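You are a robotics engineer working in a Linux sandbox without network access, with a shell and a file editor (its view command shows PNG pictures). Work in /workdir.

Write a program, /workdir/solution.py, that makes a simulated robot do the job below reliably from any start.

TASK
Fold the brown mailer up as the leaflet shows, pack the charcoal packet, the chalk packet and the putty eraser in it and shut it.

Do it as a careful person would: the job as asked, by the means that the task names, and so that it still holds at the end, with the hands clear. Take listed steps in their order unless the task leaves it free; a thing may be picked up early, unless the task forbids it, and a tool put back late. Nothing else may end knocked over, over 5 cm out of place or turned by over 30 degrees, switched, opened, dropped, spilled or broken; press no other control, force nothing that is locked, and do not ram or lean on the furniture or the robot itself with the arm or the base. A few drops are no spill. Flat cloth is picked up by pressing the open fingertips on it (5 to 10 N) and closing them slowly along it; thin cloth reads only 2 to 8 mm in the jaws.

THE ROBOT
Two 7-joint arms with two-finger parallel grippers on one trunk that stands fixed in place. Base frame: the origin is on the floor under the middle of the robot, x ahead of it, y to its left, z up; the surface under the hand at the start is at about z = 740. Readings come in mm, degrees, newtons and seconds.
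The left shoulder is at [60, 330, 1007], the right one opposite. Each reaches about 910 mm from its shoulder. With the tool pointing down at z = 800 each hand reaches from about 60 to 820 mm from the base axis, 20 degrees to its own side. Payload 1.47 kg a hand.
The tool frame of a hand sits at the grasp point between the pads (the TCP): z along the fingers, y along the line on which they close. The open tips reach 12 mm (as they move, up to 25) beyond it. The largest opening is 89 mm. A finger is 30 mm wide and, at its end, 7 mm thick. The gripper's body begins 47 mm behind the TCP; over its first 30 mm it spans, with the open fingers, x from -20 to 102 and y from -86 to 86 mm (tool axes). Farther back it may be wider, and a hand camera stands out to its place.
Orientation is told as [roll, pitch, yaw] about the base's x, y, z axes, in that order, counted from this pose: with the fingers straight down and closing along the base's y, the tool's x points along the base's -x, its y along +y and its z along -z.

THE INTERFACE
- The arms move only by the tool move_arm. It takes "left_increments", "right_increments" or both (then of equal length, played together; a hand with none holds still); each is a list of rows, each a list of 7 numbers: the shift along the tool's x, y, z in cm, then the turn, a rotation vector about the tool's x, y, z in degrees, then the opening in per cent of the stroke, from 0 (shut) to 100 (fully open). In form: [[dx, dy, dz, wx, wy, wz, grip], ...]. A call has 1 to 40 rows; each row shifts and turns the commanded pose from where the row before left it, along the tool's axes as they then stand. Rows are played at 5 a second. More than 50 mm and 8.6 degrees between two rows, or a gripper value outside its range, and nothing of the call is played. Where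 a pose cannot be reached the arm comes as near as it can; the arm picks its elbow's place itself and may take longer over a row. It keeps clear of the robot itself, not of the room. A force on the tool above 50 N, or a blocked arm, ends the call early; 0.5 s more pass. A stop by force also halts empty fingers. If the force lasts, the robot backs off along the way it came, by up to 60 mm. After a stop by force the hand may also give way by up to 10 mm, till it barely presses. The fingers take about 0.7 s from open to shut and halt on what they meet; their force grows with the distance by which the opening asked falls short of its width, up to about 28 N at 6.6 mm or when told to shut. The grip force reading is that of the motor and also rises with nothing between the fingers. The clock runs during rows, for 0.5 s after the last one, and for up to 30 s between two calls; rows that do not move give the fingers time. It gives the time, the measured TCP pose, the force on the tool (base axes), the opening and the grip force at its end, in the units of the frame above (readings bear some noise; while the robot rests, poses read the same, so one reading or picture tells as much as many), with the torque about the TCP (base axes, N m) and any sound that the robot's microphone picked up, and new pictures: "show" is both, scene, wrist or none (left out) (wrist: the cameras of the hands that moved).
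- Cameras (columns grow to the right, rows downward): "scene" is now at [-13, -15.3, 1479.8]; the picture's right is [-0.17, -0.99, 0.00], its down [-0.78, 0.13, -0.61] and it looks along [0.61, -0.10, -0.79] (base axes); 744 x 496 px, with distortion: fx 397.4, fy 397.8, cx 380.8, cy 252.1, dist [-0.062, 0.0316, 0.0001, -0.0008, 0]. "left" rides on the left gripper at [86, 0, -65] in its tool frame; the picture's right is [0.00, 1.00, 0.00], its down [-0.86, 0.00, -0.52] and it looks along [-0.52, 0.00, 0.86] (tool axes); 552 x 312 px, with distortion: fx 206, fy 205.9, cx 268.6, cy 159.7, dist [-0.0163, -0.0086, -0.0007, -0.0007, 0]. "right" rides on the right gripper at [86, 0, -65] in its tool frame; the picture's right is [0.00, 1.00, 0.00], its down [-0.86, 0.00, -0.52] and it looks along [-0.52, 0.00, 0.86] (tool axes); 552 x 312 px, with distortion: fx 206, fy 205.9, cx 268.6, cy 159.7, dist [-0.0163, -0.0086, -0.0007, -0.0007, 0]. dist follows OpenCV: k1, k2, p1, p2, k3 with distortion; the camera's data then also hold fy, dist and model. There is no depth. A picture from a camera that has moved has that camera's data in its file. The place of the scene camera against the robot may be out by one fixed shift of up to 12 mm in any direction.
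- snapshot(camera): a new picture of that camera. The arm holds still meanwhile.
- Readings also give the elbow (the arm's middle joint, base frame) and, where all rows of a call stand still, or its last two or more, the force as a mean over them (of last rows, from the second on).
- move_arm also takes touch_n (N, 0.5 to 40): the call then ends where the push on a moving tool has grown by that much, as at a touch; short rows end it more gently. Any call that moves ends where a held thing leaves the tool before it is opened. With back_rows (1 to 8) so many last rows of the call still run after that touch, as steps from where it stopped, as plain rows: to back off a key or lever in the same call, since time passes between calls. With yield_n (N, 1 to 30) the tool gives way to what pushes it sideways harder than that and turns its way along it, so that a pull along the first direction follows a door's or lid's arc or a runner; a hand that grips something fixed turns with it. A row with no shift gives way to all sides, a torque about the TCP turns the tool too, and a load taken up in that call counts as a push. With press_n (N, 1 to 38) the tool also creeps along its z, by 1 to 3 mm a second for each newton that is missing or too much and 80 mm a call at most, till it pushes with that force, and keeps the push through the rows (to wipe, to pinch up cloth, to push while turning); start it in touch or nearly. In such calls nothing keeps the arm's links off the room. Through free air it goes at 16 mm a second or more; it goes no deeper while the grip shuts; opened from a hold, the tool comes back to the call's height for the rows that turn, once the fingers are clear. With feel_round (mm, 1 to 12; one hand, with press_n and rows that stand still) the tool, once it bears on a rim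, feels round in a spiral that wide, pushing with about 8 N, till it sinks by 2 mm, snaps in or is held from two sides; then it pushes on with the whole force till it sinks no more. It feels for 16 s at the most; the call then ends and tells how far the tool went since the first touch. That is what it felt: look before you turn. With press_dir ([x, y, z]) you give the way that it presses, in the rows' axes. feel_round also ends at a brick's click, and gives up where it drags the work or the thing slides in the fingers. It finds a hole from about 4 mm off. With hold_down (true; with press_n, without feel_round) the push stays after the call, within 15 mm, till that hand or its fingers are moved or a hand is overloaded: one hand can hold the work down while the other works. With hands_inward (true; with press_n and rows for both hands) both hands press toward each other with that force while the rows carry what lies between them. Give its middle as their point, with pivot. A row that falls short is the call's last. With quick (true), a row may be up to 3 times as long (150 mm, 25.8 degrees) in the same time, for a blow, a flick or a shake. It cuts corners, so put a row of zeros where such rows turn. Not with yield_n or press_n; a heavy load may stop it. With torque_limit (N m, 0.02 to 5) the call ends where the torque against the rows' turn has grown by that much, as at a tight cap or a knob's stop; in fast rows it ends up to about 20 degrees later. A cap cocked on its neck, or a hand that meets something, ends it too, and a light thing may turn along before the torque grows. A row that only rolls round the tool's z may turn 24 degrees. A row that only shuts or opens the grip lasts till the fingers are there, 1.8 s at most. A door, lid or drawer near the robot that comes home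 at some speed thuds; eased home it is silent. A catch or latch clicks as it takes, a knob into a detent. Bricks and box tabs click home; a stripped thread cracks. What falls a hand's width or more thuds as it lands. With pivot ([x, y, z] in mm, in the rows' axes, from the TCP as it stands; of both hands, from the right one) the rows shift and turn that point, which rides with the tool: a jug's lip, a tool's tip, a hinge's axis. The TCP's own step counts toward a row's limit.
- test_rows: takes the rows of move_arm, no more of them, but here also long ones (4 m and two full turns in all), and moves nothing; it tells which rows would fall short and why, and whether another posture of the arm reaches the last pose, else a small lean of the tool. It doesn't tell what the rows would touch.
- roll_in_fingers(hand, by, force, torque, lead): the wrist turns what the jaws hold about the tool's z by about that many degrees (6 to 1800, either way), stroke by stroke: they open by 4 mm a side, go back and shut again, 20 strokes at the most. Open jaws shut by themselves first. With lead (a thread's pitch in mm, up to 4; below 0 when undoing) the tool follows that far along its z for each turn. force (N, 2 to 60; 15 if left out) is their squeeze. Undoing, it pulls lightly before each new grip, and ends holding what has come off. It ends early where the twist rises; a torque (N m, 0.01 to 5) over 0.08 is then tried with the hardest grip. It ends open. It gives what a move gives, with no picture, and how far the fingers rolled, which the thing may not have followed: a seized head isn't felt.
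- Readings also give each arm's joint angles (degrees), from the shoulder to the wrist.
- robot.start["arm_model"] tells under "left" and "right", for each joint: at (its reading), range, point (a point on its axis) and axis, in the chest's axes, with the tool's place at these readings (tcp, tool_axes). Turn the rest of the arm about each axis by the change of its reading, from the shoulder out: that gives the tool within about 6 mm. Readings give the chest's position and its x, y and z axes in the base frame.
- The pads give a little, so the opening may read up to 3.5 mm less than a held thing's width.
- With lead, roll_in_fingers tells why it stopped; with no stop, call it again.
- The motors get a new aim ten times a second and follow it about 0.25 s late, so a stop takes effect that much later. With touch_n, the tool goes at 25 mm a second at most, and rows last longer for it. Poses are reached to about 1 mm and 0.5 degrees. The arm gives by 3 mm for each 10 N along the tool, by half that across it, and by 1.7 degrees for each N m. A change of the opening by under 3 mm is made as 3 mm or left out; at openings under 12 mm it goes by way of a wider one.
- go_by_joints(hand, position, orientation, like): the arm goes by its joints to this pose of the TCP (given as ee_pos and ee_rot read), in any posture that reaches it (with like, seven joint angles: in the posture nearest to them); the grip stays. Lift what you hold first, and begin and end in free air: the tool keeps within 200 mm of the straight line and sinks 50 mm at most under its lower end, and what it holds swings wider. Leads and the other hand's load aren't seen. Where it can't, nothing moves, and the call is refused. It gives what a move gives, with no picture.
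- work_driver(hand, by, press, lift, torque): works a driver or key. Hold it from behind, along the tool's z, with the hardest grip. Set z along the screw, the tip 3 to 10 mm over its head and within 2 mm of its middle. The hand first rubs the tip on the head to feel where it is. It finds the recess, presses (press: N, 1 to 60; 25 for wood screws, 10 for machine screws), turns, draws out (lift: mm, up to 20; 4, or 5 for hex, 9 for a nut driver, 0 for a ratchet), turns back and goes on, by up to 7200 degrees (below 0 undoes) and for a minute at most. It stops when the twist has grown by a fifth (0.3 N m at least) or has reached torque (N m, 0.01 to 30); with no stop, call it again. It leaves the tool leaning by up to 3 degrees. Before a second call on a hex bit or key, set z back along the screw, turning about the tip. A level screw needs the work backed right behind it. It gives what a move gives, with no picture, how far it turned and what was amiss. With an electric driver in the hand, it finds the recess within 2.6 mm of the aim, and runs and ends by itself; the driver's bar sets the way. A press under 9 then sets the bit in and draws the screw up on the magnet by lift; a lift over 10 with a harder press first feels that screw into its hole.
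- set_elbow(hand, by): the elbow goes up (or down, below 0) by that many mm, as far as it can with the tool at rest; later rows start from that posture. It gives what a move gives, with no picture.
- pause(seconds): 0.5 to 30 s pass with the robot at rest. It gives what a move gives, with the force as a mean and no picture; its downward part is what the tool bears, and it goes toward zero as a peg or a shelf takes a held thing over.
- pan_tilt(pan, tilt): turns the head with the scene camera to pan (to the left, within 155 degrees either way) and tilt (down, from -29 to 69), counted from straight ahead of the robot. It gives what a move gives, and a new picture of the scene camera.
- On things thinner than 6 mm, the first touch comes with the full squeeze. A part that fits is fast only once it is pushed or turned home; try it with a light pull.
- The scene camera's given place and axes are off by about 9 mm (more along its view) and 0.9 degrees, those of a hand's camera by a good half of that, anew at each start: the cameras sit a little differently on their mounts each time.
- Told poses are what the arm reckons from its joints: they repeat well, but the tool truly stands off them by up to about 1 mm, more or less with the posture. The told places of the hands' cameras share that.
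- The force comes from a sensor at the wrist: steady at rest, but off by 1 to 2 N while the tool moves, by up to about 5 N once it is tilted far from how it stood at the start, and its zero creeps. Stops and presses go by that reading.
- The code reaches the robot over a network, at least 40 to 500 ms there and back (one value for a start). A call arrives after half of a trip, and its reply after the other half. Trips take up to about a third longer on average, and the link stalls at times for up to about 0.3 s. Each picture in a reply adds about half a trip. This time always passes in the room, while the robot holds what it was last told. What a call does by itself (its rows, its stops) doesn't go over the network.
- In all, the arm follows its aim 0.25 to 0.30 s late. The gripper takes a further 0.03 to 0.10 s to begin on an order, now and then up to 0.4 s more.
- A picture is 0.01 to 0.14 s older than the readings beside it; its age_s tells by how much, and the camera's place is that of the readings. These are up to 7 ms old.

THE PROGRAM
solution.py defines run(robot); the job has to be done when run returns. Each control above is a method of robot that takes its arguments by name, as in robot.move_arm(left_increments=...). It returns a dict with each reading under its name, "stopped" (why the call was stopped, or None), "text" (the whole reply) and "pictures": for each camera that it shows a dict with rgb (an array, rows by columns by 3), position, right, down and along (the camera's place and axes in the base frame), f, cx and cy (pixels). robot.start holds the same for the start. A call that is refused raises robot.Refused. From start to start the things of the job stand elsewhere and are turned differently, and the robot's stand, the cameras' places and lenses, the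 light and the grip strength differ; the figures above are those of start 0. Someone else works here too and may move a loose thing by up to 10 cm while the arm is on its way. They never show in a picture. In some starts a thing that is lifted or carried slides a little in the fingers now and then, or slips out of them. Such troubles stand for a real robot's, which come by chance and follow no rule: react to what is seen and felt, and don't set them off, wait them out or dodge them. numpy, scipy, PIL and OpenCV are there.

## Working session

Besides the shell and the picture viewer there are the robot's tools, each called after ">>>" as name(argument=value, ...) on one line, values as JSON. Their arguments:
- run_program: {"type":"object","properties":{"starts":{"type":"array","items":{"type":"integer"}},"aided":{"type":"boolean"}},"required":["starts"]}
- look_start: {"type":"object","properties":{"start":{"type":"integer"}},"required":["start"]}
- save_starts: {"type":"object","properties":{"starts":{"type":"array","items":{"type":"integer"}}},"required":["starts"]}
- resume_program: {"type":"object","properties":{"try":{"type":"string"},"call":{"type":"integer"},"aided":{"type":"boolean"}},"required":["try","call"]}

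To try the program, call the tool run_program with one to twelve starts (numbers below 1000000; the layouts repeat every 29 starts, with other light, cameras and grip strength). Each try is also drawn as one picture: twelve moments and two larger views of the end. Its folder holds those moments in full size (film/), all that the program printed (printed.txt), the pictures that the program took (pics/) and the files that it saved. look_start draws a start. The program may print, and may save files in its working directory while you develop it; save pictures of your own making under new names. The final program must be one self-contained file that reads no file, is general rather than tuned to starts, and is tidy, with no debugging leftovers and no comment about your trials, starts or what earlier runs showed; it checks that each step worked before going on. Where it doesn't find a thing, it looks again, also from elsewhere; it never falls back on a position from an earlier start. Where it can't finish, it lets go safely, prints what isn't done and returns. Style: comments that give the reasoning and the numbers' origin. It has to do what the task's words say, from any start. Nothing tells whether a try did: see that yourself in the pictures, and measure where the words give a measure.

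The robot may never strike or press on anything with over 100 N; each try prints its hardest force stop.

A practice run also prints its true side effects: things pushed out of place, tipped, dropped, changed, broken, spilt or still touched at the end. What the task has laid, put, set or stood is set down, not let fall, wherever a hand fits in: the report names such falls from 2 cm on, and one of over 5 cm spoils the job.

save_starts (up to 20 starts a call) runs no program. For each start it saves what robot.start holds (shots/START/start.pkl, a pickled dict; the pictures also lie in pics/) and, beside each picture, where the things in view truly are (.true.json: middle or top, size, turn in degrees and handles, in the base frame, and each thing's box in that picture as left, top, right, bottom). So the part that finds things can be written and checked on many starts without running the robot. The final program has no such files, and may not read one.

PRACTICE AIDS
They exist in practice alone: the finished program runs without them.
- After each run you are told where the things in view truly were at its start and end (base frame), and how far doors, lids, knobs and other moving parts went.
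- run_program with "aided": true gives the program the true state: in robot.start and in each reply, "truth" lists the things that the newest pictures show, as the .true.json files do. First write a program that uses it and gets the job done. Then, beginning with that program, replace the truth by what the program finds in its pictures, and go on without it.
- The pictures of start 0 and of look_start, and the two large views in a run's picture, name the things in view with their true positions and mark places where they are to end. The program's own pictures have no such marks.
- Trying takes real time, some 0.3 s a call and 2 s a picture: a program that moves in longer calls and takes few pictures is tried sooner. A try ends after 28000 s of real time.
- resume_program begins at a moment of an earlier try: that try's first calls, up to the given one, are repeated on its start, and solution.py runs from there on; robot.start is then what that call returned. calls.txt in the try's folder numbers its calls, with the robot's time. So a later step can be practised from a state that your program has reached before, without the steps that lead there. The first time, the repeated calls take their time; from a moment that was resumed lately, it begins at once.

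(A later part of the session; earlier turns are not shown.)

```bash
cd /workdir && cat src/2_vision.py
```

```text
# --------------------------------------------------------------------- seeing

def sample(image, points):
    """The image between its pixels, at an array of (column, row)."""
    grid = np.asarray(points, np.float32).reshape(len(points), -1, 2)
    values = cv2.remap(np.asarray(image, np.float32), grid, None, cv2.INTER_LINEAR)
    return values.reshape(np.shape(points)[:-1] + np.shape(image)[2:])


def fill(shape, polygons):
    mask = np.zeros(shape, np.uint8)
    for polygon in polygons:
        cv2.fillPoly(mask, [np.round(np.clip(polygon, -3e3, 3e3) * 16).astype(np.int32)], 1, shift=4)
    return mask


def disc(radius):
    return cv2.getStructuringElement(cv2.MORPH_ELLIPSE, (2 * radius + 1,) * 2)


class View:
    """One picture, with its pixels sorted into card, table and anything else.

    Colour is judged by log(R/G) and log(B/G), which a shadow leaves alone, and
    counted from the table's green in the same picture, which takes out the
    camera's colour cast. Card then lies near (0.35, -0.15), and whatever is
    white, grey or black near (0.17, 0.11)."""

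    def __init__(self, picture, error):
        self.picture = picture
        self.error = error  # of the camera's mount: shift (mm), turn (degrees), in its own axes
        self.axes = np.array([picture['right'], picture['down'], picture['along']], float).T
        self.rgb = cv2.GaussianBlur(np.asarray(picture['rgb'], np.float32), (0, 0), 0.7) + 4
        red, blue = (np.log(self.rgb[..., i] / self.rgb[..., 1]) for i in (0, 2))
        greenness = np.clip(-0.1 - red - blue, 0, 0.2) * (red < 0.05)
        counts, reds, blues = np.histogram2d(red.ravel(), blue.ravel(), 60, [(-.5, .1), (-.4, .2)],
                                             weights=greenness.ravel())
        i, j = np.unravel_index(cv2.GaussianBlur(counts, (0, 0), 2.5).argmax(), counts.shape)
        self.red, self.blue = red - reds[i:i + 2].mean(), blue - blues[j:j + 2].mean()
        self.table = (np.abs(self.red + 0.02) < 0.12) & (np.abs(self.blue + 0.03) < 0.11)
        self.card = (self.red > 0.24) & (self.red < 0.62) & (self.blue < -0.03)

    def camera(self):
        return (self.picture['position'] + self.axes @ self.error[:3],
                self.axes @ Rotation.from_rotvec(self.error[3:], degrees=True).as_matrix())

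    def project(self, points):
        position, axes = self.camera()
        local = (np.asarray(points, float) - position) @ axes
        # Far outside the picture the lens formula would fold back into it.
        x, y = (np.clip(local[..., i] / np.maximum(local[..., 2], 1), -1.6, 1.6) for i in (0, 1))
        p = self.picture
        k1, k2, p1, p2, k3 = p.get('dist', (0,) * 5)
        r2 = x * x + y * y
        radial = 1 + r2 * (k1 + r2 * (k2 + r2 * k3))
        x, y = (x * radial + 2 * p1 * x * y + p2 * (r2 + 2 * x * x),
                y * radial + 2 * p2 * x * y + p1 * (r2 + 2 * y * y))
        return np.stack([p['f'] * x + p['cx'], p.get('fy', p['f']) * y + p['cy']], -1)

    def silhouette(self, mailer):
        return fill(self.card.shape, [self.project(face) for face in mailer.faces()])

    def cast(self, points, z):
        """Where the camera's rays through the points meet the level z."""
        position, _ = self.camera()
        rays = np.asarray(points, float) - position
        return position + rays * ((z - position[2]) / rays[..., 2:])


class Chart:
    """A level grid to look at pictures from above: rows run along x, columns along y."""

    def __init__(self, middle, half_size, pitch):
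        self.corner, self.pitch = np.array(middle[:2]) - half_size, pitch
        x, y = (self.corner[i] + np.arange(0, 2 * half_size[i], pitch) for i in (0, 1))
        self.points = np.stack(np.broadcast_arrays(x[:, None], y[None, :], middle[2]), -1)

    def warp(self, view, image):
        return sample(image, view.project(self.points))

    def cells(self, points):
        return ((np.asarray(points)[..., :2] - self.corner) / self.pitch)[..., ::-1]

    def place(self, cells):
        return self.corner + np.asarray(cells)[..., ::-1] * self.pitch


def search_mailer(view, guess, radius, turns):
    """The place and heading, to a few mm, at which the mailer's silhouette
    covers most card and is ringed by most table."""
    span = 340  # the blank ends 300 mm from the middle of its base
    whole = Chart(guess.origin, np.full(2, span + radius), 4)
    stamp = Chart(guess.origin, np.full(2, span), 4)
    evidence = whole.warp(view, view.card * 1. - view.table)
    best, best_score = None, -np.inf
    for angle in turns:
        trial = Mailer(guess.origin, guess.yaw + angle, guess.angles)
        inside = fill(stamp.points.shape[:2],
                      [stamp.cells(view.cast(face, guess.origin[2])) for face in trial.faces()])
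        pattern = 2. * inside - cv2.dilate(inside, disc(5))
        scores = cv2.matchTemplate(evidence, pattern.astype(np.float32), cv2.TM_CCORR)
        _, score, _, cell = cv2.minMaxLoc(scores)
        if score > best_score:
            trial.origin[:2] = whole.place(cell) + span
            best, best_score = trial, score
    return best


def match_edges(view, mailer, reach):
    """Pair the model's silhouette edges with steps from card to table, up to
    reach pixels away. Gives the samples' numbers, their places on the blank,
    the edges' normals in the picture and how far along these the steps lie."""
    which = np.arange(len(EDGE_PANEL))
    low, high, ahead = (view.project(edge_points(mailer, which, EDGE_PLACE + extra))
                        for extra in (0, UP * CARD, EDGE_DIRECTION))
    normal = (ahead - low) @ [[0, 1], [-1, 0]]
    normal /= np.linalg.norm(normal, axis=1, keepdims=True) + 1e-9
    mask = view.silhouette(mailer)
    normal[sample(mask, low + 3 * normal) > sample(mask, low - 3 * normal)] *= -1
    # Of the two rims of a cut edge, the outer one makes the silhouette.
    upper = ((high - low) * normal).sum(1) > 0
    pixel = np.where(upper[:, None], high, low)

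    def across(image, offsets):
        return sample(image, pixel[:, None] + normal[:, None] * np.array(offsets)[:, None])

    clear = (across(mask, (1.7, 3, 4.5)).max(1) < 0.5) & (across(mask, (-1.5, -3)).min(1) > 0.5)
    offsets = np.arange(-reach - 3, reach + 3.1, 0.5)
    card, table, red = (across(image, offsets) for image in (view.card, view.table, view.red))
    # A step has card 2.5 to 3 px before it, table as far behind it, and passes
    # the colour half way between the two in its middle.
    n = len(offsets) - 12
    half = (red[:, :n] + red[:, 12:]) / 2
    before, after = red[:, 6:n + 6] - half, red[:, 7:n + 7] - half
    step = ((card[:, :n] + card[:, 1:n + 1] > 1) & (table[:, 11:n + 11] + table[:, 12:] > 1)
            & (before >= 0) & (after < 0))
    found = offsets[6:n + 6] + 0.5 * before / np.maximum(before - after, 1e-6)
    nearest = np.where(step, np.abs(found), np.inf).argmin(1)
    keep = clear & step.any(1)
    distance = (pixel * normal).sum(1) + found[which, nearest]
    places = EDGE_PLACE + upper[:, None] * UP * CARD
    return which[keep], places[keep], normal[keep], distance[keep]


Fit = namedtuple('Fit', 'mailers count spread sigma')


def fit_mailers(sightings, creases=None, errors=(), reaches=(8, 5, 3, 2, 2)):
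    """Lay the model's edges onto those in the pictures (Gauss-Newton, with
    outliers weighted down).

    sightings: (mailer, its views) for each place at which it was seen.
    creases: the angles to fit as well, each with how unsure it is.
    errors: camera errors to fit as well (in place), each with how unsure it is.
    Gives the fitted mailers, the number of edge points that agree, their spread
    in pixels, and how unsure the first mailer's x, y, yaw and creases remain."""
    creases = creases or {}
    mailers = [mailer.copy() for mailer, _ in sightings]
    unknowns = []  # (container, key, uncertainty)
    for mailer in mailers:
        unknowns += [(mailer.origin, 0, 15), (mailer.origin, 1, 15), (vars(mailer), 'yaw', 6)]
        for name, unsure in creases.items():
            mailer.angles.setdefault(name, 0)
            unknowns.append((mailer.angles, name, unsure))
    unknowns += [(error, i, unsure[i // 3]) for error, unsure in errors for i in range(6)]
    prior = np.array([where[key] for where, key, _ in unknowns], float)
    stiffness = np.array([unsure for _, _, unsure in unknowns], float) ** -2

    def misses():
        return np.concatenate([
            (view.project(edge_points(mailer, which, places)) * normal).sum(1) - distance
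            for mailer, view, (which, places, normal, distance) in pairs])

    for reach in reaches:
        pairs = [(mailer, view, match_edges(view, mailer, reach))
                 for mailer, (_, views) in zip(mailers, sightings) for view in views]
        miss = misses()
        slopes = np.empty((len(miss), len(unknowns)))
        for i, (where, key, _) in enumerate(unknowns):
            where[key] += 0.05
            slopes[:, i] = (misses() - miss) / 0.05
            where[key] -= 0.05
        drift = np.array([where[key] for where, key, _ in unknowns]) - prior
        change = np.zeros(len(unknowns))
        for scale in np.geomspace(reach, 0.7, 6):
            # Neighbouring points err alike, so each counts as good to 1 px only.
            weights = 1 / (1 + ((miss + slopes @ change) / scale) ** 2)
            system = slopes.T * weights @ slopes + np.diag(stiffness)
            change = -np.linalg.solve(system, slopes.T @ (weights * miss) + stiffness * drift)
        for (where, key, _), amount in zip(unknowns, change):
            where[key] += amount
    left = np.abs(miss + slopes @ change)
    sigma = dict(zip(['x', 'y', 'yaw', *creases], np.sqrt(np.diag(np.linalg.inv(system)))))
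    return Fit(mailers, int((left < 1.2).sum()), np.median(left) if len(left) else np.inf, sigma)
```

```bash
cd /workdir && cat dev/steps.py
```

```text
MU=np.diag([-1.,1,1]); FY=np.diag([1.,-1,1])
def mir(R,s): return R if s>0 else MU@R@FY
def mp(p,s): return np.array(p,float)*[s,1,1]
HAND={1:'right',-1:'left'}
def hold(b,h,tip,R,w,N,up=(0,0,110),go=True):
    drop=(cloudlow(R,w)); tip=np.array(tip,float)+[0,0,drop]
    if go: place(b,h,b.P(tip+up,R,w))
    b.go(**{h:[b.P(tip+[0,0,25],R,w),b.P(tip+[0,0,1],R,w)]},step=30)
    kw=dict(press_n=N,hold_down=True,press_dir=b.dir(h,[0,0,-1]))
    b.still(h,6,**kw)
    for i in range(2):
        f=np.array(b.last[h+'_contact_force'])*[1,1,0]
        if np.linalg.norm(f)<2.5: break
        p,Q=b.cmd[h]; b.go(**{h:[(p+.7*f,Q,w)]*4},**kw)
    print('hold',h,b.tip(h),b.F(h))
def cloudlow(R,w): return abs(R[2,0])*12+abs(R[2,1])*(w/2+5)
def away(b,h,d):
    p,Q=b.meas(h); b.cmd[h]=(p,Q); b.go(**{h:[(p+b.M@np.array(x,float),Q,b.w[h]) for x in (d if np.ndim(d)>1 else [d])]},step=30)
def look(b,tag,*hands):
    b.last=b.r.move_arm(**{(hands[0] if hands else 'right')+'_increments':[[0,0,0,0,0,0,b.w[hands[0] if hands else 'right']/.889]]*2},show='both'); b.n+=1; b.log(tag,*hands)
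def lift_front(b):
    hold(b,'left',(26,80,3),lean(165,40,0),0,32)
    R=Rx(4)@down(0); off=(0,44.4,0); U=30; h='right'
    P=lambda t,R=R:b.P(t,R,88.9,off)
    place(b,'right',P([U+30,-135,120]))
    b.go(right=[P([U,-133,60]),P([U,-133,6])],show='both'); b.true_frame(2)
    b.go(right=P([U,-130,3]))
    b.go(right=P([U,-130,-4]),touch_n=2,step=1.5); z=b.tip('right',off)[2]; print(z)
    b.go(right=[P([U,-130,z-.5]),P([U,-113,z-.5])]+[P([U,-51.5-(61.5-a*.08)*np.cos(np.radians(a)),z+(61.5-a*.08)*np.sin(np.radians(a))+.08*a]) for a in range(5,51,5)],step=4); look(b,'lifted',h)
    away(b,h,(0,-40,0)); look(b,'rest',h); b.true_frame(2)
def prebend(b):
    h='right'; hb=np.array([0,51.5,1.5]); U=30; off=(0,-6,0); P=lambda t,a=30:b.P(t,Rx(a)@down(0),0,off)
    b.go(right=[b.P([U,-130,110],Rx(15)@down(0),88.9,(0,44,0)),P([U,-135,110]),P([U,-135,30]),P([U,-130,8]),P([U,-108,8])],step=15); look(b,'under',h)
    pt=lambda be:hb+Rx(-be)@(on(dict(F=35),'F',U,-51.5-55,0)-hb)
    b.go(right=[P(pt(x),30-x/3) for x in range(0,46,5)],step=10); look(b,'prebent',h)
    b.go(right=[P(pt(x),30-x/3) for x in range(40,4,-5)]+[P([U,-140,30])],step=10); look(b,'rest',h)
    away(b,'left',[(0,0,20),(-10,0,70)]); look(b,'rest')
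def front(b):
    h='right'; U=30; off=(0,-6,0); P=lambda t,a=30:b.P(t,Rx(a)@down(0),0,off)
    R=lean(160,45,0); b.go(left=b.P((10,30,70),R))
    hold(b,'left',(10,34,3),R,0,25,go=False); look(b,'held',h); b.true_frame(2)
    Rr=lambda a:np.interp(a,[20,130],[30,8]); pt=lambda a:on(dict(F=a),'F',U,-51.5-55,0)
    b.go(right=[P([U,-130,8]),P([U,-108,8])]+[P(pt(a),Rr(a)) for a in range(32,137,8)],step=8); look(b,'over',h)
    b.last=b.r.pause(seconds=25); b.n+=1
    b.go(right=[P(pt(a),Rr(a)) for a in range(128,50,-12)],step=12); look(b,'rest',h); b.true_frame(2)
    away(b,h,[(0,-15,60),(100,0,140)]); away(b,'left',[(0,0,30),(-80,0,130)])
def back(b):
    hold(b,'right',(185,0,3),lean(0,25,0),88.9,20); look(b,'held'); b.true_frame(2)
    R=lean(180,55,0); pt=lambda a,u=-55:on(dict(B=a),'Tuck',u,248,-8)
    place(b,'left',b.P([-150,255,130],R))
    b.go(left=[b.P([-110,255,16],R),b.P([-62,255,16],R)],step=20); look(b,'under','left')
    b.go(left=[b.P(pt(a),R) for a in range(15,141,5)],step=20); look(b,'over','left')
    b.last=b.r.pause(seconds=25); b.n+=1
    b.go(left=[b.P(pt(a),R) for a in range(130,55,-10)],step=25); away(b,'left',(-120,0,0)); look(b,'rest','left')
def wp(A,k,u,r,n): return on(A,k,u,(51.5+r)*(1 if k=='B' else -1),1.5+n)
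def ears(b,s,A=dict(F=78,B=78),wait=0):
    h=HAND[s]
    for k,r,R in (('F',33,Ry(15)@down(-30)),('B',27,Rx(20)@Ry(45)@down(-60))):
        R=mir(R,s); P=lambda u,n,up=0:b.P(mp(wp(A,k,u,r,n),s)+[0,0,up],R)
        if k=='F': place(b,h,P(150,-30,100)); b.go(**{h:[P(135,-30)]},step=30)
        else: b.go(**{h:[P(175,30,40),P(175,-32),P(125,-32)]},step=30)
        b.go(**{h:[P(125,-10),P(122,15),P(108,35),P(85,40),P(66,34)]},step=10); look(b,'ear '+k,h)
        if wait: b.last=b.r.pause(seconds=wait); b.n+=1
        b.go(**{h:[P(85,42),P(115,42),P(160,42,10)]},step=20); look(b,'rest',h)
def side_lift(b,s):
    h=HAND[s]; R=mir(Ry(4)@down(-90),s); off=(0,-s*44.4,0); P=lambda u,w,v=0:b.P([s*u,v,w],R,88.9,off)
    place(b,h,P(262,120))
    b.go(**{h:[P(258,40),P(256,4)]},step=30); b.go(**{h:P(256,-1.5)},step=3); z=b.tip(h,off)[2]; print(z,b.F(h))
    b.go(**{h:[P(256,z-.5),P(242,z-.5)]+[P(170+72*np.cos(np.radians(a)),z+72*np.sin(np.radians(a))) for a in range(5,61,5)]},step=5); look(b,'lifted',h)
    away(b,h,(s*50,0,0)); look(b,'rest',h)
def side_raise(b,s):
    h=HAND[s]; P=lambda t,a:b.P(mp(t,s),mir(Rx(15)@Ry(a)@down(-90),s),0,(0,s*6,0))
    pt=lambda o,i:on(dict(RO=o,RT=i*.4,RI=i*.6),'RI',218,0,0)
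    b.go(**{h:[P([275,0,70],30),P([265,0,8],30),P([232,0,8],30)]},step=15); look(b,'under',h)
    b.go(**{h:[P(pt(o,25),30) for o in range(10,91,10)]},step=12); look(b,'raised',h)
    b.go(**{h:[P(pt(90,i),np.interp(i,[25,85],[30,10])) for i in range(35,86,10)]},step=12); look(b,'level',h)
def press(b,h,N):
    kw=dict(press_n=N,hold_down=True,press_dir=b.dir(h,[0,0,-1])); w=b.w[h]
    b.still(h,6,**kw)
    for i in range(2):
        f=np.array(b.last[h+'_contact_force'])*[1,1,0]
        if np.linalg.norm(f)<2.5: break
        p,Q=b.cmd[h]; b.go(**{h:[(p+.7*f,Q,w)]*4},**kw)
def ear_pinch(b,s):
    h=HAND[s]; R=mir(Rx(10)@down(-90),s); P=lambda u,w,o:b.P([s*u,2,w],R,o)
    place(b,h,P(110,150,36)); b.go(**{h:[P(95,100,36),P(95,26,36)]},step=20)
    b.go(**{h:[P(90,26,12),P(90,26,0),P(90,26,0)]},step=3); look(b,f'pinched {b.last[h+"_grip_width"]}',h)
    b.go(**{h:[P(90,12,0)]},step=3); look(b,'down',h)
    press(b,h,35); look(b,'pressed',h)
def front_ear(b,s,A,end=(70,27)):
    h=HAND[s]; R=mir(Ry(10)@down(0),s); P=lambda u,n,up=0:b.P(mp(wp(A,'F',u,45,n),s)+[0,0,up],R)
    place(b,h,P(150,-30,100)); b.go(**{h:[P(130,-25)]},step=30)
    b.go(**{h:[P(128,-8),P(126,15),P(115,30),P(95,36),P(*end)]},step=10); look(b,'ear F',h)
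    b.last=b.r.pause(seconds=5); b.n+=1
    b.go(**{h:[P(90,34),P(115,34),P(150,34,30)]},step=10); look(b,'rest',h)
def back_ear(b,s,A):
    h=HAND[s]; R=mir(Rx(20)@Ry(45)@down(-60),s); P=lambda u,n,up=0:b.P(mp(wp(A,'B',u,27,n),s)+[0,0,up],R)
    place(b,h,P(200,0,120)); b.go(**{h:[P(185,-32,20),P(128,-30)]},step=30)
    b.go(**{h:[P(126,-10),P(122,12),P(108,30),P(85,36),P(68,32)]},step=10); look(b,'ear B',h)
    b.last=b.r.pause(seconds=5); b.n+=1
    b.go(**{h:[P(85,36),P(110,32),P(165,32,20),P(200,32,100)]},step=15); look(b,'rest',h)
def SP(b,s,ti,r,lam,uo,fw=15):
    "inner pad corner on the inner wall (turned ti in all) at r; outer pad tip at u=uo"
    a=np.radians(ti-90); c=np.array([90-r*np.cos(a)-1.5*np.sin(a),2,79-r*np.sin(a)+1.5*np.cos(a)])
    o=0 if uo is None else max(0,(uo-c[0])/np.cos(np.radians(lam)))
    return b.P(mp(c,s),mir(Rx(fw)@Ry(lam)@down(-90),s),o,(0,s*o/2,0))
def side_roll(b,s):
    h=HAND[s]; P=lambda *x:SP(b,s,*x)
    b.go(**{h:[P(50,48,30,None)]},step=8); look(b,'50',h)
    b.go(**{h:[P(50,48,30,115)]},step=3); look(b,'open',h)
    for x in ((70,46,30,108),(90,44,25,101),(110,44,18,97),(130,46,10,96),(150,50,3,96)):
        b.go(**{h:[P(*x)]},step=4); look(b,f'{x[0]} w={b.last[h+"_grip_width"]}',h)
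        if abs(b.F(h)[2])>25: raise RuntimeError
def TP(b,s,ti,r,lam,uo,fw=15):
    "as SP, for the top crease folded first"
    t=min(ti-10,90); c=on(dict(RO=90,RT=t,RI=ti-t),'RI',173+r,2,0)
    o=0 if uo is None else max(0,(uo-c[0])/np.cos(np.radians(lam)))
    return b.P(mp(c,s),mir(Rx(fw)@Ry(lam)@down(-90),s),o,(0,s*o/2,0))
def side2(b,s,p0=None):
    h=HAND[s]; g=HAND[-s]; P=lambda t,a:b.P(mp(t,s),mir(Rx(15)@Ry(a)@down(-90),s),0,(0,s*6,0))
    place(b,h,P([280,0,100],45),[P([222,0,48],45),P([150,0,110],35),P([90,0,100],45),P([50,0,90],30),P([87,0,15],0)])
    p,Q=b.meas(g)
    b.go(**{g:(p+[0,0,70],Q,0),h:P([275,0,48],45)},step=10); look(b,'up',g)
    b.go(**{h:P([222,0,48],45)},step=15)
    b.go(**{g:(p-[0,0,1],Q,0)},step=8); look(b,'down',g,h)
    pt=lambda o,t,i,r:on(dict(RO=o,RT=t,RI=i),'RI',173+r,0,0)
    b.go(**{h:[P(pt(o,4,4,np.interp(o,[20,60,90],[55,50,25])),45) for o in (40,60,80,90)]},step=10); look(b,f'90',h)
    P=lambda *x:TP(b,s,*x)
    b.go(**{h:[P(6,25,45,126)]},step=3)
    b.go(**{h:[P(*x) for x in ((30,25,45,113),(50,25,45,103),(65,26,42,97),(80,28,38,96),(100,33,28,96))]},step=4); look(b,'100',h)
    b.go(**{h:[P(*x) for x in ((120,40,18,96),(135,46,10,96),(150,50,3,96),(160,54,0,96))]},step=4); look(b,'160',h)
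    R=mir(Rx(15)@down(-90),s); P=lambda w,o,uo=94.7:b.P([s*(uo-max(o,9.2)/2),2,w],R,o)
    for o in (20,12,0,9.5,30):
        b.go(**{h:P(23,o)},step=2); look(b,f'{b.last[h+"_grip_width"]} {b.last[h+"_grip_force"]}',h)
def pack(b):
    h='right'
    for name,across,lean_,cam,v,top in (('chalk packet',1,12,-90,3,3),('putty eraser',0,12,-90,-13,19),('charcoal packet',1,0,180,-13,35)):
        T=b.goods[name]; W=T['size'][across]; c=b.M.T@(np.array(T['centre'])-b.c); yaw=T['yaw']-np.degrees(np.arctan2(b.M[1,0],b.M[0,0]))
        Rp=Rx(lean_)@down(cam); t=(yaw+90*across)-(cam+90); t=(t+90)%180-90
        if name=='chalk packet' and t>0: t-=180
        R=Rz(t)@Rp
        lift=12*np.sin(np.radians(lean_)); g=c+[0,0,-3+lift]; put=np.array([0,v,top+5+lift])
        print(name,t)
        place(b,h,b.P(g+[0,0,120],R,W+20),[b.P(g,R,W),b.P(put+[0,-30,130],Rp,W),b.P(put,Rp,W)])
        b.go(right=[b.P(g+[0,0,20],R,W+20)],step=30); b.go(right=b.P(g,R,W+20),step=6)
        b.go(right=[b.P(g,R,W-3)]*3); look(b,f'grip {b.last["right_grip_width"]} {b.last["right_grip_force"]}',h)
        b.go(right=[b.P(g+[0,0,130],R,W-3)],step=25); look(b,'up',h)
        b.go(right=[b.P([0,-45,150],Rp,W-3),b.P([0,min(v,-20) if cam==180 else v,90],Rp,W-3),b.P(put+[0,0,25 if cam==-90 else 8],Rp,W-3)],step=15)
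        b.go(right=b.P(put-[0,0,4],Rp,W-3),step=2,touch_n=3); look(b,'set',h)
        p,Q=b.meas(h); b.go(right=[(p,Q,W+6)]*3)
        b.go(right=[b.P([0,v,90],Rp,W+6),b.P([0,-45,150],Rp,W+6)],step=12); look(b,'out',h)
        for k,x in b.T().items():
            if k in b.goods: print('  ',k,b.M.T@(np.array(x['centre'])-b.c),x['yaw'],x['tilt'])
BOX=dict(F=90,B=90,LO=90,RO=90,LT=82,RT=82,LI=98,RI=98,LFe=90,RFe=90,LBe=90,RBe=90)
def front_pinch(b,s,u=40,ln=35,w=50,cam=180):
    h=HAND[s]; R=mir(Ry(ln)@down(cam),s); z=R[:,2]; t=np.array([s*u,-51.5,w]); P=lambda d,o:b.P(t-z*d+[0,-max(0,d-50)*.4,0],R,o)
    place(b,h,P(130,16),[P(0,0)])
    b.go(**{h:[P(50,16),P(0,16)]},step=15); b.go(**{h:[P(0,0)]*3}); look(b,f'front pinch {b.last[h+"_grip_width"]}',h)
    return lambda:b.go(**{h:[P(0,16),P(0,16),P(50,16),P(130,16)]},step=15)
def tuck(b,s,end=132,wait=20):
    h=HAND[s]
    def P(th,o,out=0,lid=2):
        R=mir(Rx(th+lid)@Ry(-12)@np.array([[0,0,-1],[0,1,0],[1,0,0.]])@Rz(180),s)
        return b.P(mp(on({**BOX,'Tuck':th,'Lid':lid},'Tuck',56,224+42),s)-out*R[:,2],R,o)
    place(b,h,P(0,24,80,0),[P(t,0) for t in(0,45,90,130)])
    b.go(**{h:[P(0,24,0,0)]},step=15); b.go(**{h:[P(0,0,0,0)]*3}); look(b,f'tuck pinch {b.last[h+"_grip_width"]}',h)
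    for a0,a1 in((0,60),(60,100),(100,end)):
        b.go(**{h:[P(t,0) for t in np.linspace(a0,a1,9)[1:]]},step=8); look(b,f'{a1}',h,HAND[-s])
    b.last=b.r.pause(seconds=wait); b.n+=1
    b.go(**{h:[P(t,0) for t in np.linspace(end,80,9)[1:]]},step=8)
    b.go(**{h:[P(80,24)]*3+[P(80,24,70)]},step=15); look(b,'rest',h)
def WP(b,s,a,r=40,n=0,lid=0):
    az=np.interp(a,[0,160],[12,-45]); R=mir(lean(az,50,az+180),s)
    return b.P(mp(on({**BOX,'RW':a,'Lid':lid},'RW',82+r,160,-n-1),s),R,0,(np.interp(a,[20,70],[0,11]),-s*np.interp(a,[90,150],[5,2]),0))
def wing(b,s,end=160,wait=10):
    h=HAND[s]; P=lambda a,**k:WP(b,s,a,lid=np.interp(a,[0,20,90,160],[0,6,0,-7]),**k)
    p=P(0,r=110,n=25); place(b,h,(p[0]+[0,0,40],*p[1:]),[P(a) for a in(0,80,160)])
    b.go(**{h:[P(0,r=40,n=20)]},step=20)
    for a0,a1 in((0,50),(50,110),(110,end)):
        b.go(**{h:[P(a) for a in np.linspace(a0,a1,7)]},step=8); look(b,f'{a1}',h,HAND[-s])
    b.last=b.r.pause(seconds=wait); b.n+=1
    b.go(**{h:[P(a) for a in np.linspace(end,80,7)]+[P(80,n=70)]},step=12); look(b,'rest',h)
def wall_pinch(b,s,v=-16,ln=25,w=52):
    h=HAND[s]; R=mir(Rx(ln)@down(-90),s); z=R[:,2]; t=np.array([s*90,v,w]); P=lambda d,o:b.P(t-z*d,R,o)
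    place(b,h,P(140,24),[P(0,0)])
    b.go(**{h:[P(50,24),P(0,24)]},step=15); b.go(**{h:[P(0,0)]*3}); look(b,f'wall pinch {b.last[h+"_grip_width"]}',h)
    return lambda:b.go(**{h:[P(0,22),P(0,22),P(50,22),b.P(t-z*100+[s*40,-30,0],R,22),b.P(t-z*100+[s*150,-30,0],R,22)]},step=15)
def LP(b,s,L,th,lam,r,cam=0,u=0):
    "front pad corner on the tuck's outer face r from its hinge, rear pad corner on the lid's outer face"
    A={**BOX,'Lid':L,'Tuck':th}; f=on(A,'Tuck',u,224+r,0); Q,t=frames(A)['Lid']; n=Q[:,2]
    y=Rx(lam)@[0,1,0]; o=((t-f)@n)/(y@n)
    return b.P(f+y*o/2,mir(Rx(lam)@down(cam),s),o)
def shut(b,s):
    h=HAND[s]; P=lambda *x:LP(b,s,*x)
    p=P(0,78,0,46); top=(p[0]+[0,0,60],p[1],70)
    place(b,h,(p[0]+b.M@[s*120,0,110],p[1],70),[top,P(52,116,25,42)])
    b.go(**{h:[(p[0]+[0,0,110],p[1],70),top,(p[0]+[0,0,12]+b.M@[0,6,0],p[1],62),P(0,90,0,46)]},step=15); look(b,'on',h)
    for x in((0,116,0,48),(15,116,10,46),(30,116,18,44),(42,116,22,42),(52,116,25,40),(60,114,28,34)):
        b.go(**{h:[P(*x)]},step=4); look(b,f'{x}',h)
def shut2(b,s,cam=0):
    h=HAND[s]
    P=lambda L,o,lam,r=75,n=0:b.P(on({**BOX,'Lid':L},'Lid',0,124.5+r,-n),mir(Rx(lam)@down(cam),s),o,b_off(s,o,cam))
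    for x in((64,75,26),(72,85,20),(80,88,15),(88,88,12)):
        b.go(**{h:[P(*x)]},step=3); look(b,f'{x}',h)
    b.go(**{h:[P(88,88,12,n=60)]},step=8); look(b,'released',h)
def b_off(s,o,cam): return (0,np.sign(mir(down(cam),s)[1,1])*o/2,0)
```

```bash
cd /workdir && cat dev/lib0.py dev/kin.py dev/model.py; cat mk.sh
```

```text
import numpy as np, cv2, json, pickle, re
from scipy.spatial.transform import Rotation as Rot
np.set_printoptions(precision=1,suppress=True,linewidth=200)
R0=np.diag([-1.,1.,-1.])
def rot_of(rpy): return Rot.from_euler('xyz',rpy,degrees=True).as_matrix()@R0
def rpy_of(R): return Rot.from_matrix(R@R0).as_euler('xyz',degrees=True)
def Rax(ax,deg):
    ax=np.asarray(ax,float); return Rot.from_rotvec(ax/np.linalg.norm(ax)*np.radians(deg)).as_matrix()
def Rx(d): return Rax([1,0,0],d)
def Ry(d): return Rax([0,1,0],d)
def Rz(d): return Rax([0,0,1],d)
def tipz(w): return -29.9+np.sqrt(55**2-(w/2-9)**2)
def down(camdir):
    """tool pointing down, camera side (tool x) toward this azimuth (deg, in the mailer frame)"""
    return Rz(camdir+180)@R0
PIV={'back wall':(0,51.5),'front wall':(0,-51.5),'left outer wall':(-93.2,0),'right outer wall':(93.2,0),'lid':(0,124.5),'tuck flap':(0,224),
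 'left back ear':(-89.9,88.8),'right back ear':(89.9,88.8),'left front ear':(-89.9,-88.7),'right front ear':(89.9,-88.7),'left wall top':(-166.3,0),'right wall top':(166.3,0),
 'left inner wall':(-173,0),'right inner wall':(173,0),'left lid wing':(-82,172.8),'right lid wing':(82,172.8)}
SHORT={'back wall':'B','front wall':'F','left outer wall':'LO','right outer wall':'RO','lid':'Lid','tuck flap':'Tuck','left back ear':'LBe','right back ear':'RBe','left front ear':'LFe','right front ear':'RFe','left wall top':'LT','right wall top':'RT','left inner wall':'LI','right inner wall':'RI','left lid wing':'LW','right lid wing':'RW'}
class Bot:
    def __init__(s,robot):
        s.r=robot; s.last=robot.start; s.n=0
        if 'arm_model' not in robot.start: robot.start['arm_model']=pickle.load(open('/workdir/shots/27/start.pkl','rb'))['arm_model']; print('no arm model')
        s.w={h:robot.start[h+'_grip_width'] for h in('left','right')}
        s.cmd={h:s.meas(h) for h in s.w}
        s.M=np.eye(3); s.c=np.zeros(3)
    def T(s): return {t['name'].replace('brown mailer ',''):t for t in s.last['truth']}
    def true_frame(s,flat=True):
        T=s.T(); m=T['brown mailer']; A=[(0,0)];B=[m['centre'][:2]]
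        for k,p in PIV.items():
            if k in T and (flat or k in('back wall','front wall','left outer wall','right outer wall')): A.append(p);B.append(T[k]['pivot'][:2])
        A=np.array(A,float);B=np.array(B,float);a=A-A.mean(0);b=B-B.mean(0)
        yaw=np.degrees(np.arctan2((a[:,0]*b[:,1]-a[:,1]*b[:,0]).sum(),(a*b).sum())) if len(A)>2 else m['yaw']
        s.M=Rz(yaw); s.c=np.r_[B.mean(0)-s.M[:2,:2]@A.mean(0),740.]
        if flat==True: print('frame',s.c,round(yaw,1))
    def meas(s,h): return np.array(s.last[h+'_ee_pos']),rot_of(s.last[h+'_ee_rot'])
    def P(s,tip,R,w=0,off=(0,0,0)):
        """pose with the point off (tool axes, from the middle of the finger tips) at tip; all in the mailer frame"""
        Q=s.M@R
        return (s.c+s.M@np.asarray(tip,float)-Q@(np.array(off)+[0,0,tipz(w)]),Q,w)
    def tip(s,h,off=(0,0,0)):
        p,R=s.meas(h); return s.M.T@(p+R@(np.array(off)+[0,0,tipz(s.last[h+'_grip_width'])])-s.c)
    def F(s,h): return s.M.T@np.array(s.last[h+'_contact_force'])
    def counts(s,h,way,step,ang):
        p,R=s.cmd[h]; out=[]
        for q,Q,w in way:
            out.append(int(max(1,np.ceil(np.linalg.norm(q-p)/step-1e-6),np.ceil(np.degrees(Rot.from_matrix(R.T@Q).magnitude())/ang-1e-6)))); p,R=q,Q
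        return out
    def rows(s,h,way,ns):
        p,R=s.cmd[h]; out=[]; w0=s.w[h]
        for (q,Q,w),n in zip(way,ns):
            rv=Rot.from_matrix(R.T@Q).as_rotvec(degrees=True); d=(q-p)/n
            for i in range(n):
                out.append([float(x) for x in [*(R.T@d/10),*(rv/n),np.clip((w0+(w-w0)*(i+1)/n)/.889,0,100)]]); R=R@Rot.from_rotvec(rv/n,degrees=True).as_matrix()
            p=q;w0=w
        return out
    def go(s,left=None,right=None,step=45,ang=8,**kw):
        ways={h:([w] if isinstance(w,tuple) else list(w)) for h,w in(('left',left),('right',right)) if w is not None}
        for attempt in range(6):
            ns=np.max([s.counts(h,w,step,ang) for h,w in ways.items()],0)
            rows={h:s.rows(h,w,ns) for h,w in ways.items()}
            for i in range(0,ns.sum(),40):
                s.last=s.r.move_arm(**{h+'_increments':r[i:i+40] for h,r in rows.items()},**kw); s.n+=1
                if s.last['stopped'] or 'out of reach' in s.last['text']: break
            if 'left the tool' not in (s.last['stopped'] or ''): break
            row=i+int(re.search(r'stopped in row (\d+)',s.last['text'])[1]); k=int(np.searchsorted(np.cumsum(ns),row)); print('   resume',row,s.last['stopped'][:60])
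            for h in ways: s.cmd[h]=s.meas(h); s.w[h]=rows[h][row-1][6]*.889; ways[h]=ways[h][k:]
        for h,w in ways.items():
            s.w[h]=w[-1][2]; p,R=s.meas(h)
            e=np.linalg.norm(p-w[-1][0]); ea=np.degrees(Rot.from_matrix(R.T@w[-1][1]).magnitude())
            if s.last['stopped'] or 'press_n' in kw or 'out of reach' in s.last['text']: s.cmd[h]=(p,R)
            else:
                s.cmd[h]=w[-1][:2]
                if e>12 or ea>3: print('OFF',h,round(e,1),round(ea,1))
        s.extra()
        if 'out of reach' in s.last['text']: raise RuntimeError('reach')
        return s.last
    def extra(s):
        for l in s.last['text'].split('\n'):
            if not l.startswith(('time:','left_','right_','chest','head pan','left joints allow','right joints allow','stops so far')): print('   >',l[:60] if 'as was asked' in l else l[:300])
    def log(s,tag,*hands):
        T=s.T() if 'truth' in s.last else {}
        print(f'[{s.n}]',tag,*[f'{h[0]}:{s.tip(h)} F{s.F(h)}' for h in hands],' '.join(f"{SHORT[k]}={T[k]['now']:.{1 if k.endswith(('top','inner wall')) else 0}f}" for k in SHORT if k in T and abs(T[k]['now'])>=.5), s.M.T@(np.array(T['brown mailer']['centre'])-s.c) if 'brown mailer' in T else '')

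    def still(s,h,n=3,**kw): return s.go(**{h:[(*s.cmd[h],s.w[h])]*n},**kw)
    def hold(s,h,n=15,d=(0,0,-1)):
        s.still(h,5,press_n=n,hold_down=True,press_dir=[float(x) for x in s.cmd[h][1].T@s.M@np.array(d,float)])
    def dir(s,h,d): return [float(x) for x in s.cmd[h][1].T@s.M@(np.array(d,float)/np.linalg.norm(d))]
def skew(a): return np.array([[0,-a[2],a[1]],[a[2],0,-a[0]],[-a[1],a[0],0]])
def rotvec(R):
    v=np.array([R[2,1]-R[1,2],R[0,2]-R[2,0],R[1,0]-R[0,1]])/2; s=np.linalg.norm(v); c=(np.trace(R)-1)/2
    if s<1e-6 and c<0: return Rot.from_matrix(R).as_rotvec()
    return v*(np.arctan2(s,c)/s if s>1e-9 else 1)
class Arm:
    def __init__(s,start,h):
        m=start['arm_model'][h]; C=np.array(start['chest axes']).T; o=np.array(start['chest position'])
        s.h=h; s.side=1 if h=='left' else -1
        s.q0=np.radians(m['at']); s.lim=np.radians(m['range']); s.pt=np.array(m['point'])@C.T+o; ax=np.array(m['axis'])@C.T
        s.ax=ax/np.linalg.norm(ax,axis=1)[:,None]; s.K=np.array([skew(a) for a in s.ax]); s.K2=s.K@s.K
        s.tcp=C@m['tcp']+o; s.R=C@np.array(m['tool_axes']).T
    def fk(s,q):
        d=q-s.q0; E=np.eye(3)+np.sin(d)[:,None,None]*s.K+(1-np.cos(d))[:,None,None]*s.K2
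        R=np.eye(3);t=np.zeros(3);P=np.empty((7,3));A=np.empty((7,3))
        for i in range(7):
            P[i]=R@s.pt[i]+t; A[i]=R@s.ax[i]; R=R@E[i]; t=P[i]-R@s.pt[i]
        return R@s.tcp+t,R@s.R,P,A
    def ik(s,p,R,q,iters=40):
        q=q.copy()
        for _ in range(iters):
            x,Q,P,A=s.fk(q); e=np.r_[(p-x)/300,rotvec(R@Q.T)]
            if np.abs(e).max()<1e-3: return q
            J=np.vstack([np.cross(A,x-P).T/300,A.T]); d=J.T@np.linalg.solve(J@J.T+1e-3*np.eye(6),e)
            q+=d*min(1,.5/np.abs(d).max())
        return None
    def margin(s,q): return np.degrees(np.minimum(q-s.lim[:,0],s.lim[:,1]-q))
    def solutions(s,p,R,n=40):
        rng=np.random.default_rng(0); out=[]
        for _ in range(n):
            q=s.ik(p,R,rng.uniform(s.lim[:,0],s.lim[:,1]))
            if q is None: continue
            q=(q+np.pi)%(2*np.pi)-np.pi
            if s.margin(q).min()>0: out.append(q)
        return out
def posture_cost(a,q):
    x,R,P,A=a.fk(q); m=a.margin(q)
    axis=P[4]-P[0]; axis/=np.linalg.norm(axis); e=P[3]-P[0]; e-=axis*(e@axis)
    up=np.array([0,0,1.])-axis*axis[2]; up/=np.linalg.norm(up); out=np.cross(up,axis)*a.side
    sw=np.degrees(np.arctan2(e@out,e@up))
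    return ((sw-45)/25)**2+(np.maximum(0,35-m)**2).sum()/200+(max(0,20-abs(np.degrees(q[1])))/20)**2+(max(0,25-np.degrees(q[5]))/20)**2
def path_cost(a,q,path):
    c=[posture_cost(a,q)]
    for x in path:
        q=a.ik(x[0],x[1],q)
        if q is None: return 1e3
        c.append(posture_cost(a,q))
    return max(c)
def best_posture(a,p,R,now,path=()):
    S=a.solutions(p,R,80)
    q=min(S,key=lambda q:path_cost(a,q,path)+0.05*np.abs(q-now).sum())
    if path: print('posture',np.degrees(q),round(path_cost(a,q,path),1))
    return q
def place(b,h,pose,path=()):
    b.cmd[h]=b.meas(h) if np.linalg.norm(b.last[h+'_contact_force'])<2 else b.cmd[h]
    a=Arm(b.r.start,h) if not hasattr(b,'arms') else b.arms[h]
    q=best_posture(a,pose[0],pose[1],np.radians(b.last[h+'_joint angles']),path)
    if abs(b.w[h]-pose[2])>1: b.go(**{h:(*b.cmd[h],pose[2])})
    b.last=b.r.go_by_joints(hand=h,position=[float(x) for x in pose[0]],orientation=[float(x) for x in rpy_of(pose[1])],like=[float(x) for x in np.degrees(q)]); b.n+=1
    b.cmd[h]=b.meas(h); b.extra()
    b.cmd[h]=b.meas(h)
import numpy as np,cv2
exec(open('/workdir/dev/lib0.py').read().split('PIV=')[0])
def mirror(p): return [(-u,v) for u,v in p][::-1]
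def rect(u0,u1,v0,v1): return [(u0,v0),(u1,v0),(u1,v1),(u0,v1)]
EAR=[(89.9,54.8),(138,54.8),(138,107),(114,122.6),(89.9,122.6)]
WING=[(82,128.8),(103,132.7),(118,141),(133,154),(147,171),(147,196),(82,217)]
PAN={'base':(None,None,None,rect(-93.2,93.2,-51.5,51.5)),
 'F':('base',(0,-51.5),(-1,0,0),rect(-89.9,89.9,-124.3,-51.5)),'B':('base',(0,51.5),(1,0,0),rect(-89.9,89.9,51.5,124.5)),
 'Lid':('B',(0,124.5),(1,0,0),rect(-82,82,124.5,224)),'Tuck':('Lid',(0,224),(1,0,0),[(-78,224),(78,224),(78,276),(64,291),(-64,291),(-78,276)])}
for n,s in(('R',1),('L',-1)):
    m=(lambda p:p) if s>0 else mirror; ax=(0,-s,0)
    PAN[n+'Be']=('B',(s*89.9,0),ax,m(EAR)); PAN[n+'Fe']=('F',(s*89.9,0),ax,m([(u,-v) for u,v in EAR][::-1])); PAN[n+'W']=('Lid',(s*82,0),ax,m(WING))
    PAN[n+'O']=('base',(s*93.2,0),ax,m(rect(93.2,166.3,-53.2,53.2))); PAN[n+'T']=(n+'O',(s*166.3,0),ax,m(rect(166.3,173,-49.7,49.7)))
    PAN[n+'I']=(n+'T',(s*173,0),ax,m([(173,-49.7),(244.7,-46),(244.7,46),(173,49.7)]))
def frames(A):
    fr={}
    for k,(par,h,ax,poly) in PAN.items():
        if par is None: fr[k]=(np.eye(3),np.zeros(3)); continue
        R,t=fr[par]; Q=Rax(ax,A.get(k,0)); h=np.array([*h,1.5]); fr[k]=(R@Q,t+R@(h-Q@h))
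    return fr
def on(A,k,u,v,w=1.5): R,t=frames(A)[k]; return R@np.array([u,v,w])+t
def hexa(c,step=3.):
    c=np.array(c,float).reshape(2,2,2,3); n=[int(np.ceil(np.linalg.norm(np.diff(c,axis=i),axis=-1).max()/step))+1 for i in range(3)]
    g=np.stack(np.meshgrid(*[np.linspace(0,1,k) for k in n],indexing='ij'),-1).reshape(-1,3); g=g[((g==0)|(g==1)).any(1)]
    W=[np.stack([1-g[:,i],g[:,i]],1) for i in range(3)]
    return np.einsum('ni,nj,nk,ijkl->nl',*W,c)
def box(x0,x1,y0,y1,z0,z1,step=3.): return hexa([(x,y,z) for x in(x0,x1) for y in(y0,y1) for z in(z0,z1)],step)
def bar(p,q,r,x,step=4.):
    p=np.array(p,float);q=np.array(q,float);d=(q-p)/np.linalg.norm(q-p);n=np.array([-d[1],d[0]])*r
    return hexa([(xx,*(e+s*n)) for xx in(-x,x) for e in(p-d*r*.5,q+d*r*.5) for s in(-1,1)],step)
_H={}
def hand(w):
    w=round(w)
    if w in _H: return _H[w]
    g=w/2; tz=tipz(w); a=np.arcsin((g-9)/55); F={}
    piv=np.array([35+55*np.sin(a),-90.9+55*np.cos(a)]); b=a+np.radians(26); el=np.array([35+47*np.sin(b),-90.9+47*np.cos(b)+0]); el=np.array([np.interp(w,[0,35,60,89],[44,58,67,76]),np.interp(w,[0,35,60,89],[-39,-45,-52,-62])])
    pad=np.vstack([box(-15,15,g,g+6,tz-39,tz-4,2.5),box(-12,12,g,g+5,tz-4,tz,2)]); rib=box(-8,8,g+6,g+12,tz-39,tz-10)
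    link=np.vstack([bar((g+9,tz-43),piv,6,8),bar(piv,el,5.5,7),bar(el,(35,-85),5.5,7),bar((g+8,tz-43),(20,-76),6,13)])
    fl=np.array([1,-1,1])
    F['pad+'],F['pad-'],F['rib+'],F['rib-']=pad,pad*fl,rib,rib*fl; F['link']=np.vstack([link,link*fl])
    F['body']=np.vstack([hexa([(s*x,t*y,z) for s in(-1,1) for t in(-1,1) for x,y,z in((23,48,-45),(36,44,-150))],6),box(-55,-33,-16,16,-115,-78,5)])
    th=np.linspace(0,2*np.pi,40); F['wrist']=np.array([(45*np.cos(t),45*np.sin(t),z) for t in th for z in np.arange(-150,-270,-10)])
    Q=Ry(-31); F['cam']=np.vstack([box(-13,13,-13,13,-13,13,4)@Q.T+[88,0,-78],hexa([(x+dx,y,z+dz) for x,z in((36,-112),(80,-85)) for y in(-6,6) for dx,dz in((-2,4),(2,-4))],5)])
    _H[w]=F; return F
def pdist(P,poly):
    poly=np.array(poly,float); E=np.roll(poly,-1,0)-poly; D=P[:,None,:2]-poly
    t=np.clip((D*E).sum(-1)/(E*E).sum(-1),0,1); d=np.linalg.norm(D-t[...,None]*E,axis=-1).min(1)
    ins=((E[:,0]*D[...,1]-E[:,1]*D[...,0])>=0).all(1); h=np.abs(P[:,2]-1.5)-1.5
    return np.where(ins,np.maximum(h,-d),np.hypot(d,np.maximum(h,0)))
def cloud(tip,R,w,off=(0,0,0)):
    p=np.array(tip,float)-R@(np.array(off)+[0,0,tipz(w)]); return {k:v@R.T+p for k,v in hand(w).items()}
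def clear(A,C,lim=25):
    fr=frames(A); out={}
    for part,P in C.items():
        if P[:,2].min()<lim: out[part,'table']=P[:,2].min()
        for k,(R,t) in fr.items():
            L=(P-t)@R; q=np.array(PAN[k][3]); m=(np.abs(L[:,2]-1.5)<lim)&(L[:,:2]>q.min(0)-lim).all(1)&(L[:,:2]<q.max(0)+lim).all(1)
            if m.any():
                d=pdist(L[m],PAN[k][3]).min()
                if d<lim: out[part,k]=d
    return out
def hh(C1,C2):
    from scipy.spatial import cKDTree
    return cKDTree(np.vstack(list(C1.values()))).query(np.vstack(list(C2.values())))[0].min()
def show(c,lim=12): return ' '.join(f'{a}/{b}:{d:.0f}' for (a,b),d in sorted(c.items(),key=lambda x:x[1]) if d<lim)
def lean(az,deg,cam):
    "hand leaning toward azimuth az (its body on that side), camera side toward cam before leaning"
    a=np.radians(az); return Rax([-np.sin(a),np.cos(a),0],deg)@down(cam)
def draw(A,Cs,views=((0,0),(90,0),(0,90)),s=1.1,size=(400,330),c=(0,20,110)):
    ims=[]
    for az,el in views:
        V=Rx(el)@Rz(-az); im=np.full((size[1],size[0],3),255,np.uint8); f=lambda P:((((np.array(P)-c)@V.T)[:,[0,2]]*[s,-s])+np.array(size)/2).astype(np.int32)
        for C,col in zip(Cs,((255,150,150),(150,200,150))):
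            for x,y in f(np.vstack(list(C.values()))):
                if 0<=x<size[0] and 0<=y<size[1]: im[y,x]=col if 0 else np.array(col)*.7
        for k,(R,t) in frames(A).items(): cv2.polylines(im,[f(np.c_[PAN[k][3],np.full(len(PAN[k][3]),1.5)]@R.T+t)],True,(0,90,200),1,cv2.LINE_AA)
        ims.append(im)
    return np.hstack(ims)
def pushed(A,k,C,a0=0,parts=('pad+','pad-','rib+','rib-','link')):
    "smallest angle from a0 up at which panel k is free of the fingers, having been swept by them"
    P=np.vstack([C[p] for p in parts]); last=None
    for a in np.arange(a0,181,2):
        R,t=frames({**A,k:a})[k]; L=(P-t)@R; m=np.abs(L[:,2]-1.5)<2.5
        hit=m.any() and pdist(L[m],PAN[k][3]).min()<.5
        if hit: last=a
        elif last is not None: return a
    return None
#!/bin/bash
(cat /workdir/dev/lib0.py /workdir/dev/kin.py; sed -n '/^def mirror/,/^def on(/p;/^def lean/,+2p' /workdir/dev/model.py; cat /workdir/dev/steps.py -) > /workdir/solution.py
```

```bash
cd /workdir && python3 -c "
import cv2,numpy as np
ims=[cv2.resize(cv2.imread(f'shots/{i}/pics/000_scene.png'),(496,331)) for i in (0,5,7,9,12,17,20,23,27)]
cv2.imwrite('v.png',np.vstack([np.hstack(ims[i:i+3]) for i in (0,3,6)]))
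"; cat shots/27/pics/000_scene.true.json | python3 -c "
import json,sys
d=json.load(sys.stdin)
for t in (d if isinstance(d,list) else d.get('things',d)): 
    if 'mailer ' not in t['name']: print(t)
"; cat tab.py; cat runs/063_start27/calls.txt | tail -3; sed -n '/^def run/,$p' runs/063_start27/solution.py
```

```text
{'name': 'brown mailer', 'centre': [489.0, 147.0, 741.0], 'size': [186.0, 103.0, 3.0], 'yaw': -90.0, 'tilt': 0, 'foot_top_z': [740.0, 743.0], 'box': [289, 237, 361, 269]}
{'name': 'charcoal packet', 'centre': [591.0, -275.0, 757.0], 'size': [135.0, 42.0, 16.0], 'yaw': -101.0, 'tilt': 0, 'foot_top_z': [749.0, 765.0], 'box': [449, 210, 497, 230]}
{'name': 'chalk packet', 'centre': [507.0, -254.0, 757.0], 'size': [85.0, 50.0, 16.0], 'yaw': -104.0, 'tilt': 0, 'foot_top_z': [749.0, 765.0], 'box': [454, 231, 487, 255]}
{'name': 'putty eraser', 'centre': [428.0, -234.0, 757.0], 'size': [52.0, 38.0, 16.0], 'yaw': -107.0, 'tilt': 0, 'foot_top_z': [749.0, 765.0], 'box': [457, 258, 480, 277]}
import json,pickle,glob
import numpy as np
for s in range(15,29):
    T={}
    for c in ['scene','left','right']:
        for t in json.load(open(f'shots/{s}/pics/000_{c}.true.json'))['things']:
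            T[t['name']]=t
    st=pickle.load(open(f'shots/{s}/start.pkl','rb'))
    m=T['brown mailer']
    b=T.get('goods board',{})
    print(s,'M',m['centre'],m['size'],m['yaw'],'B',b.get('centre'),b.get('yaw'), 'head',st['head pan, tilt'], 'L',st['left_ee_pos'],'R',st['right_ee_pos'])
349 845.9 s move_arm
350 866.8 s pause
351 867.9 s move_arm
def run(robot):
    b=Bot(robot); look(b,'start'); b.true_frame(False); print(b.c); b.w=dict(left=88,right=0); h='left'
    R=mir(down(0),-1); P=lambda w:b.P([0,-33,w],R,0)
    b.go(left=[P(140),P(100)],step=15)
    for w in(80,77,75,73,71):
        b.go(left=P(w),step=2); look(b,f'{w}',h)
        if b.F(h)[2]>12: break
    b.go(left=P(100),step=3); look(b,'rel',h)
    b.go(left=P(w),step=3); b.last=b.r.pause(seconds=28); b.go(left=P(130),step=3); look(b,'rel2',h)
    b.last=b.r.pause(seconds=20); look(b,'later')
```

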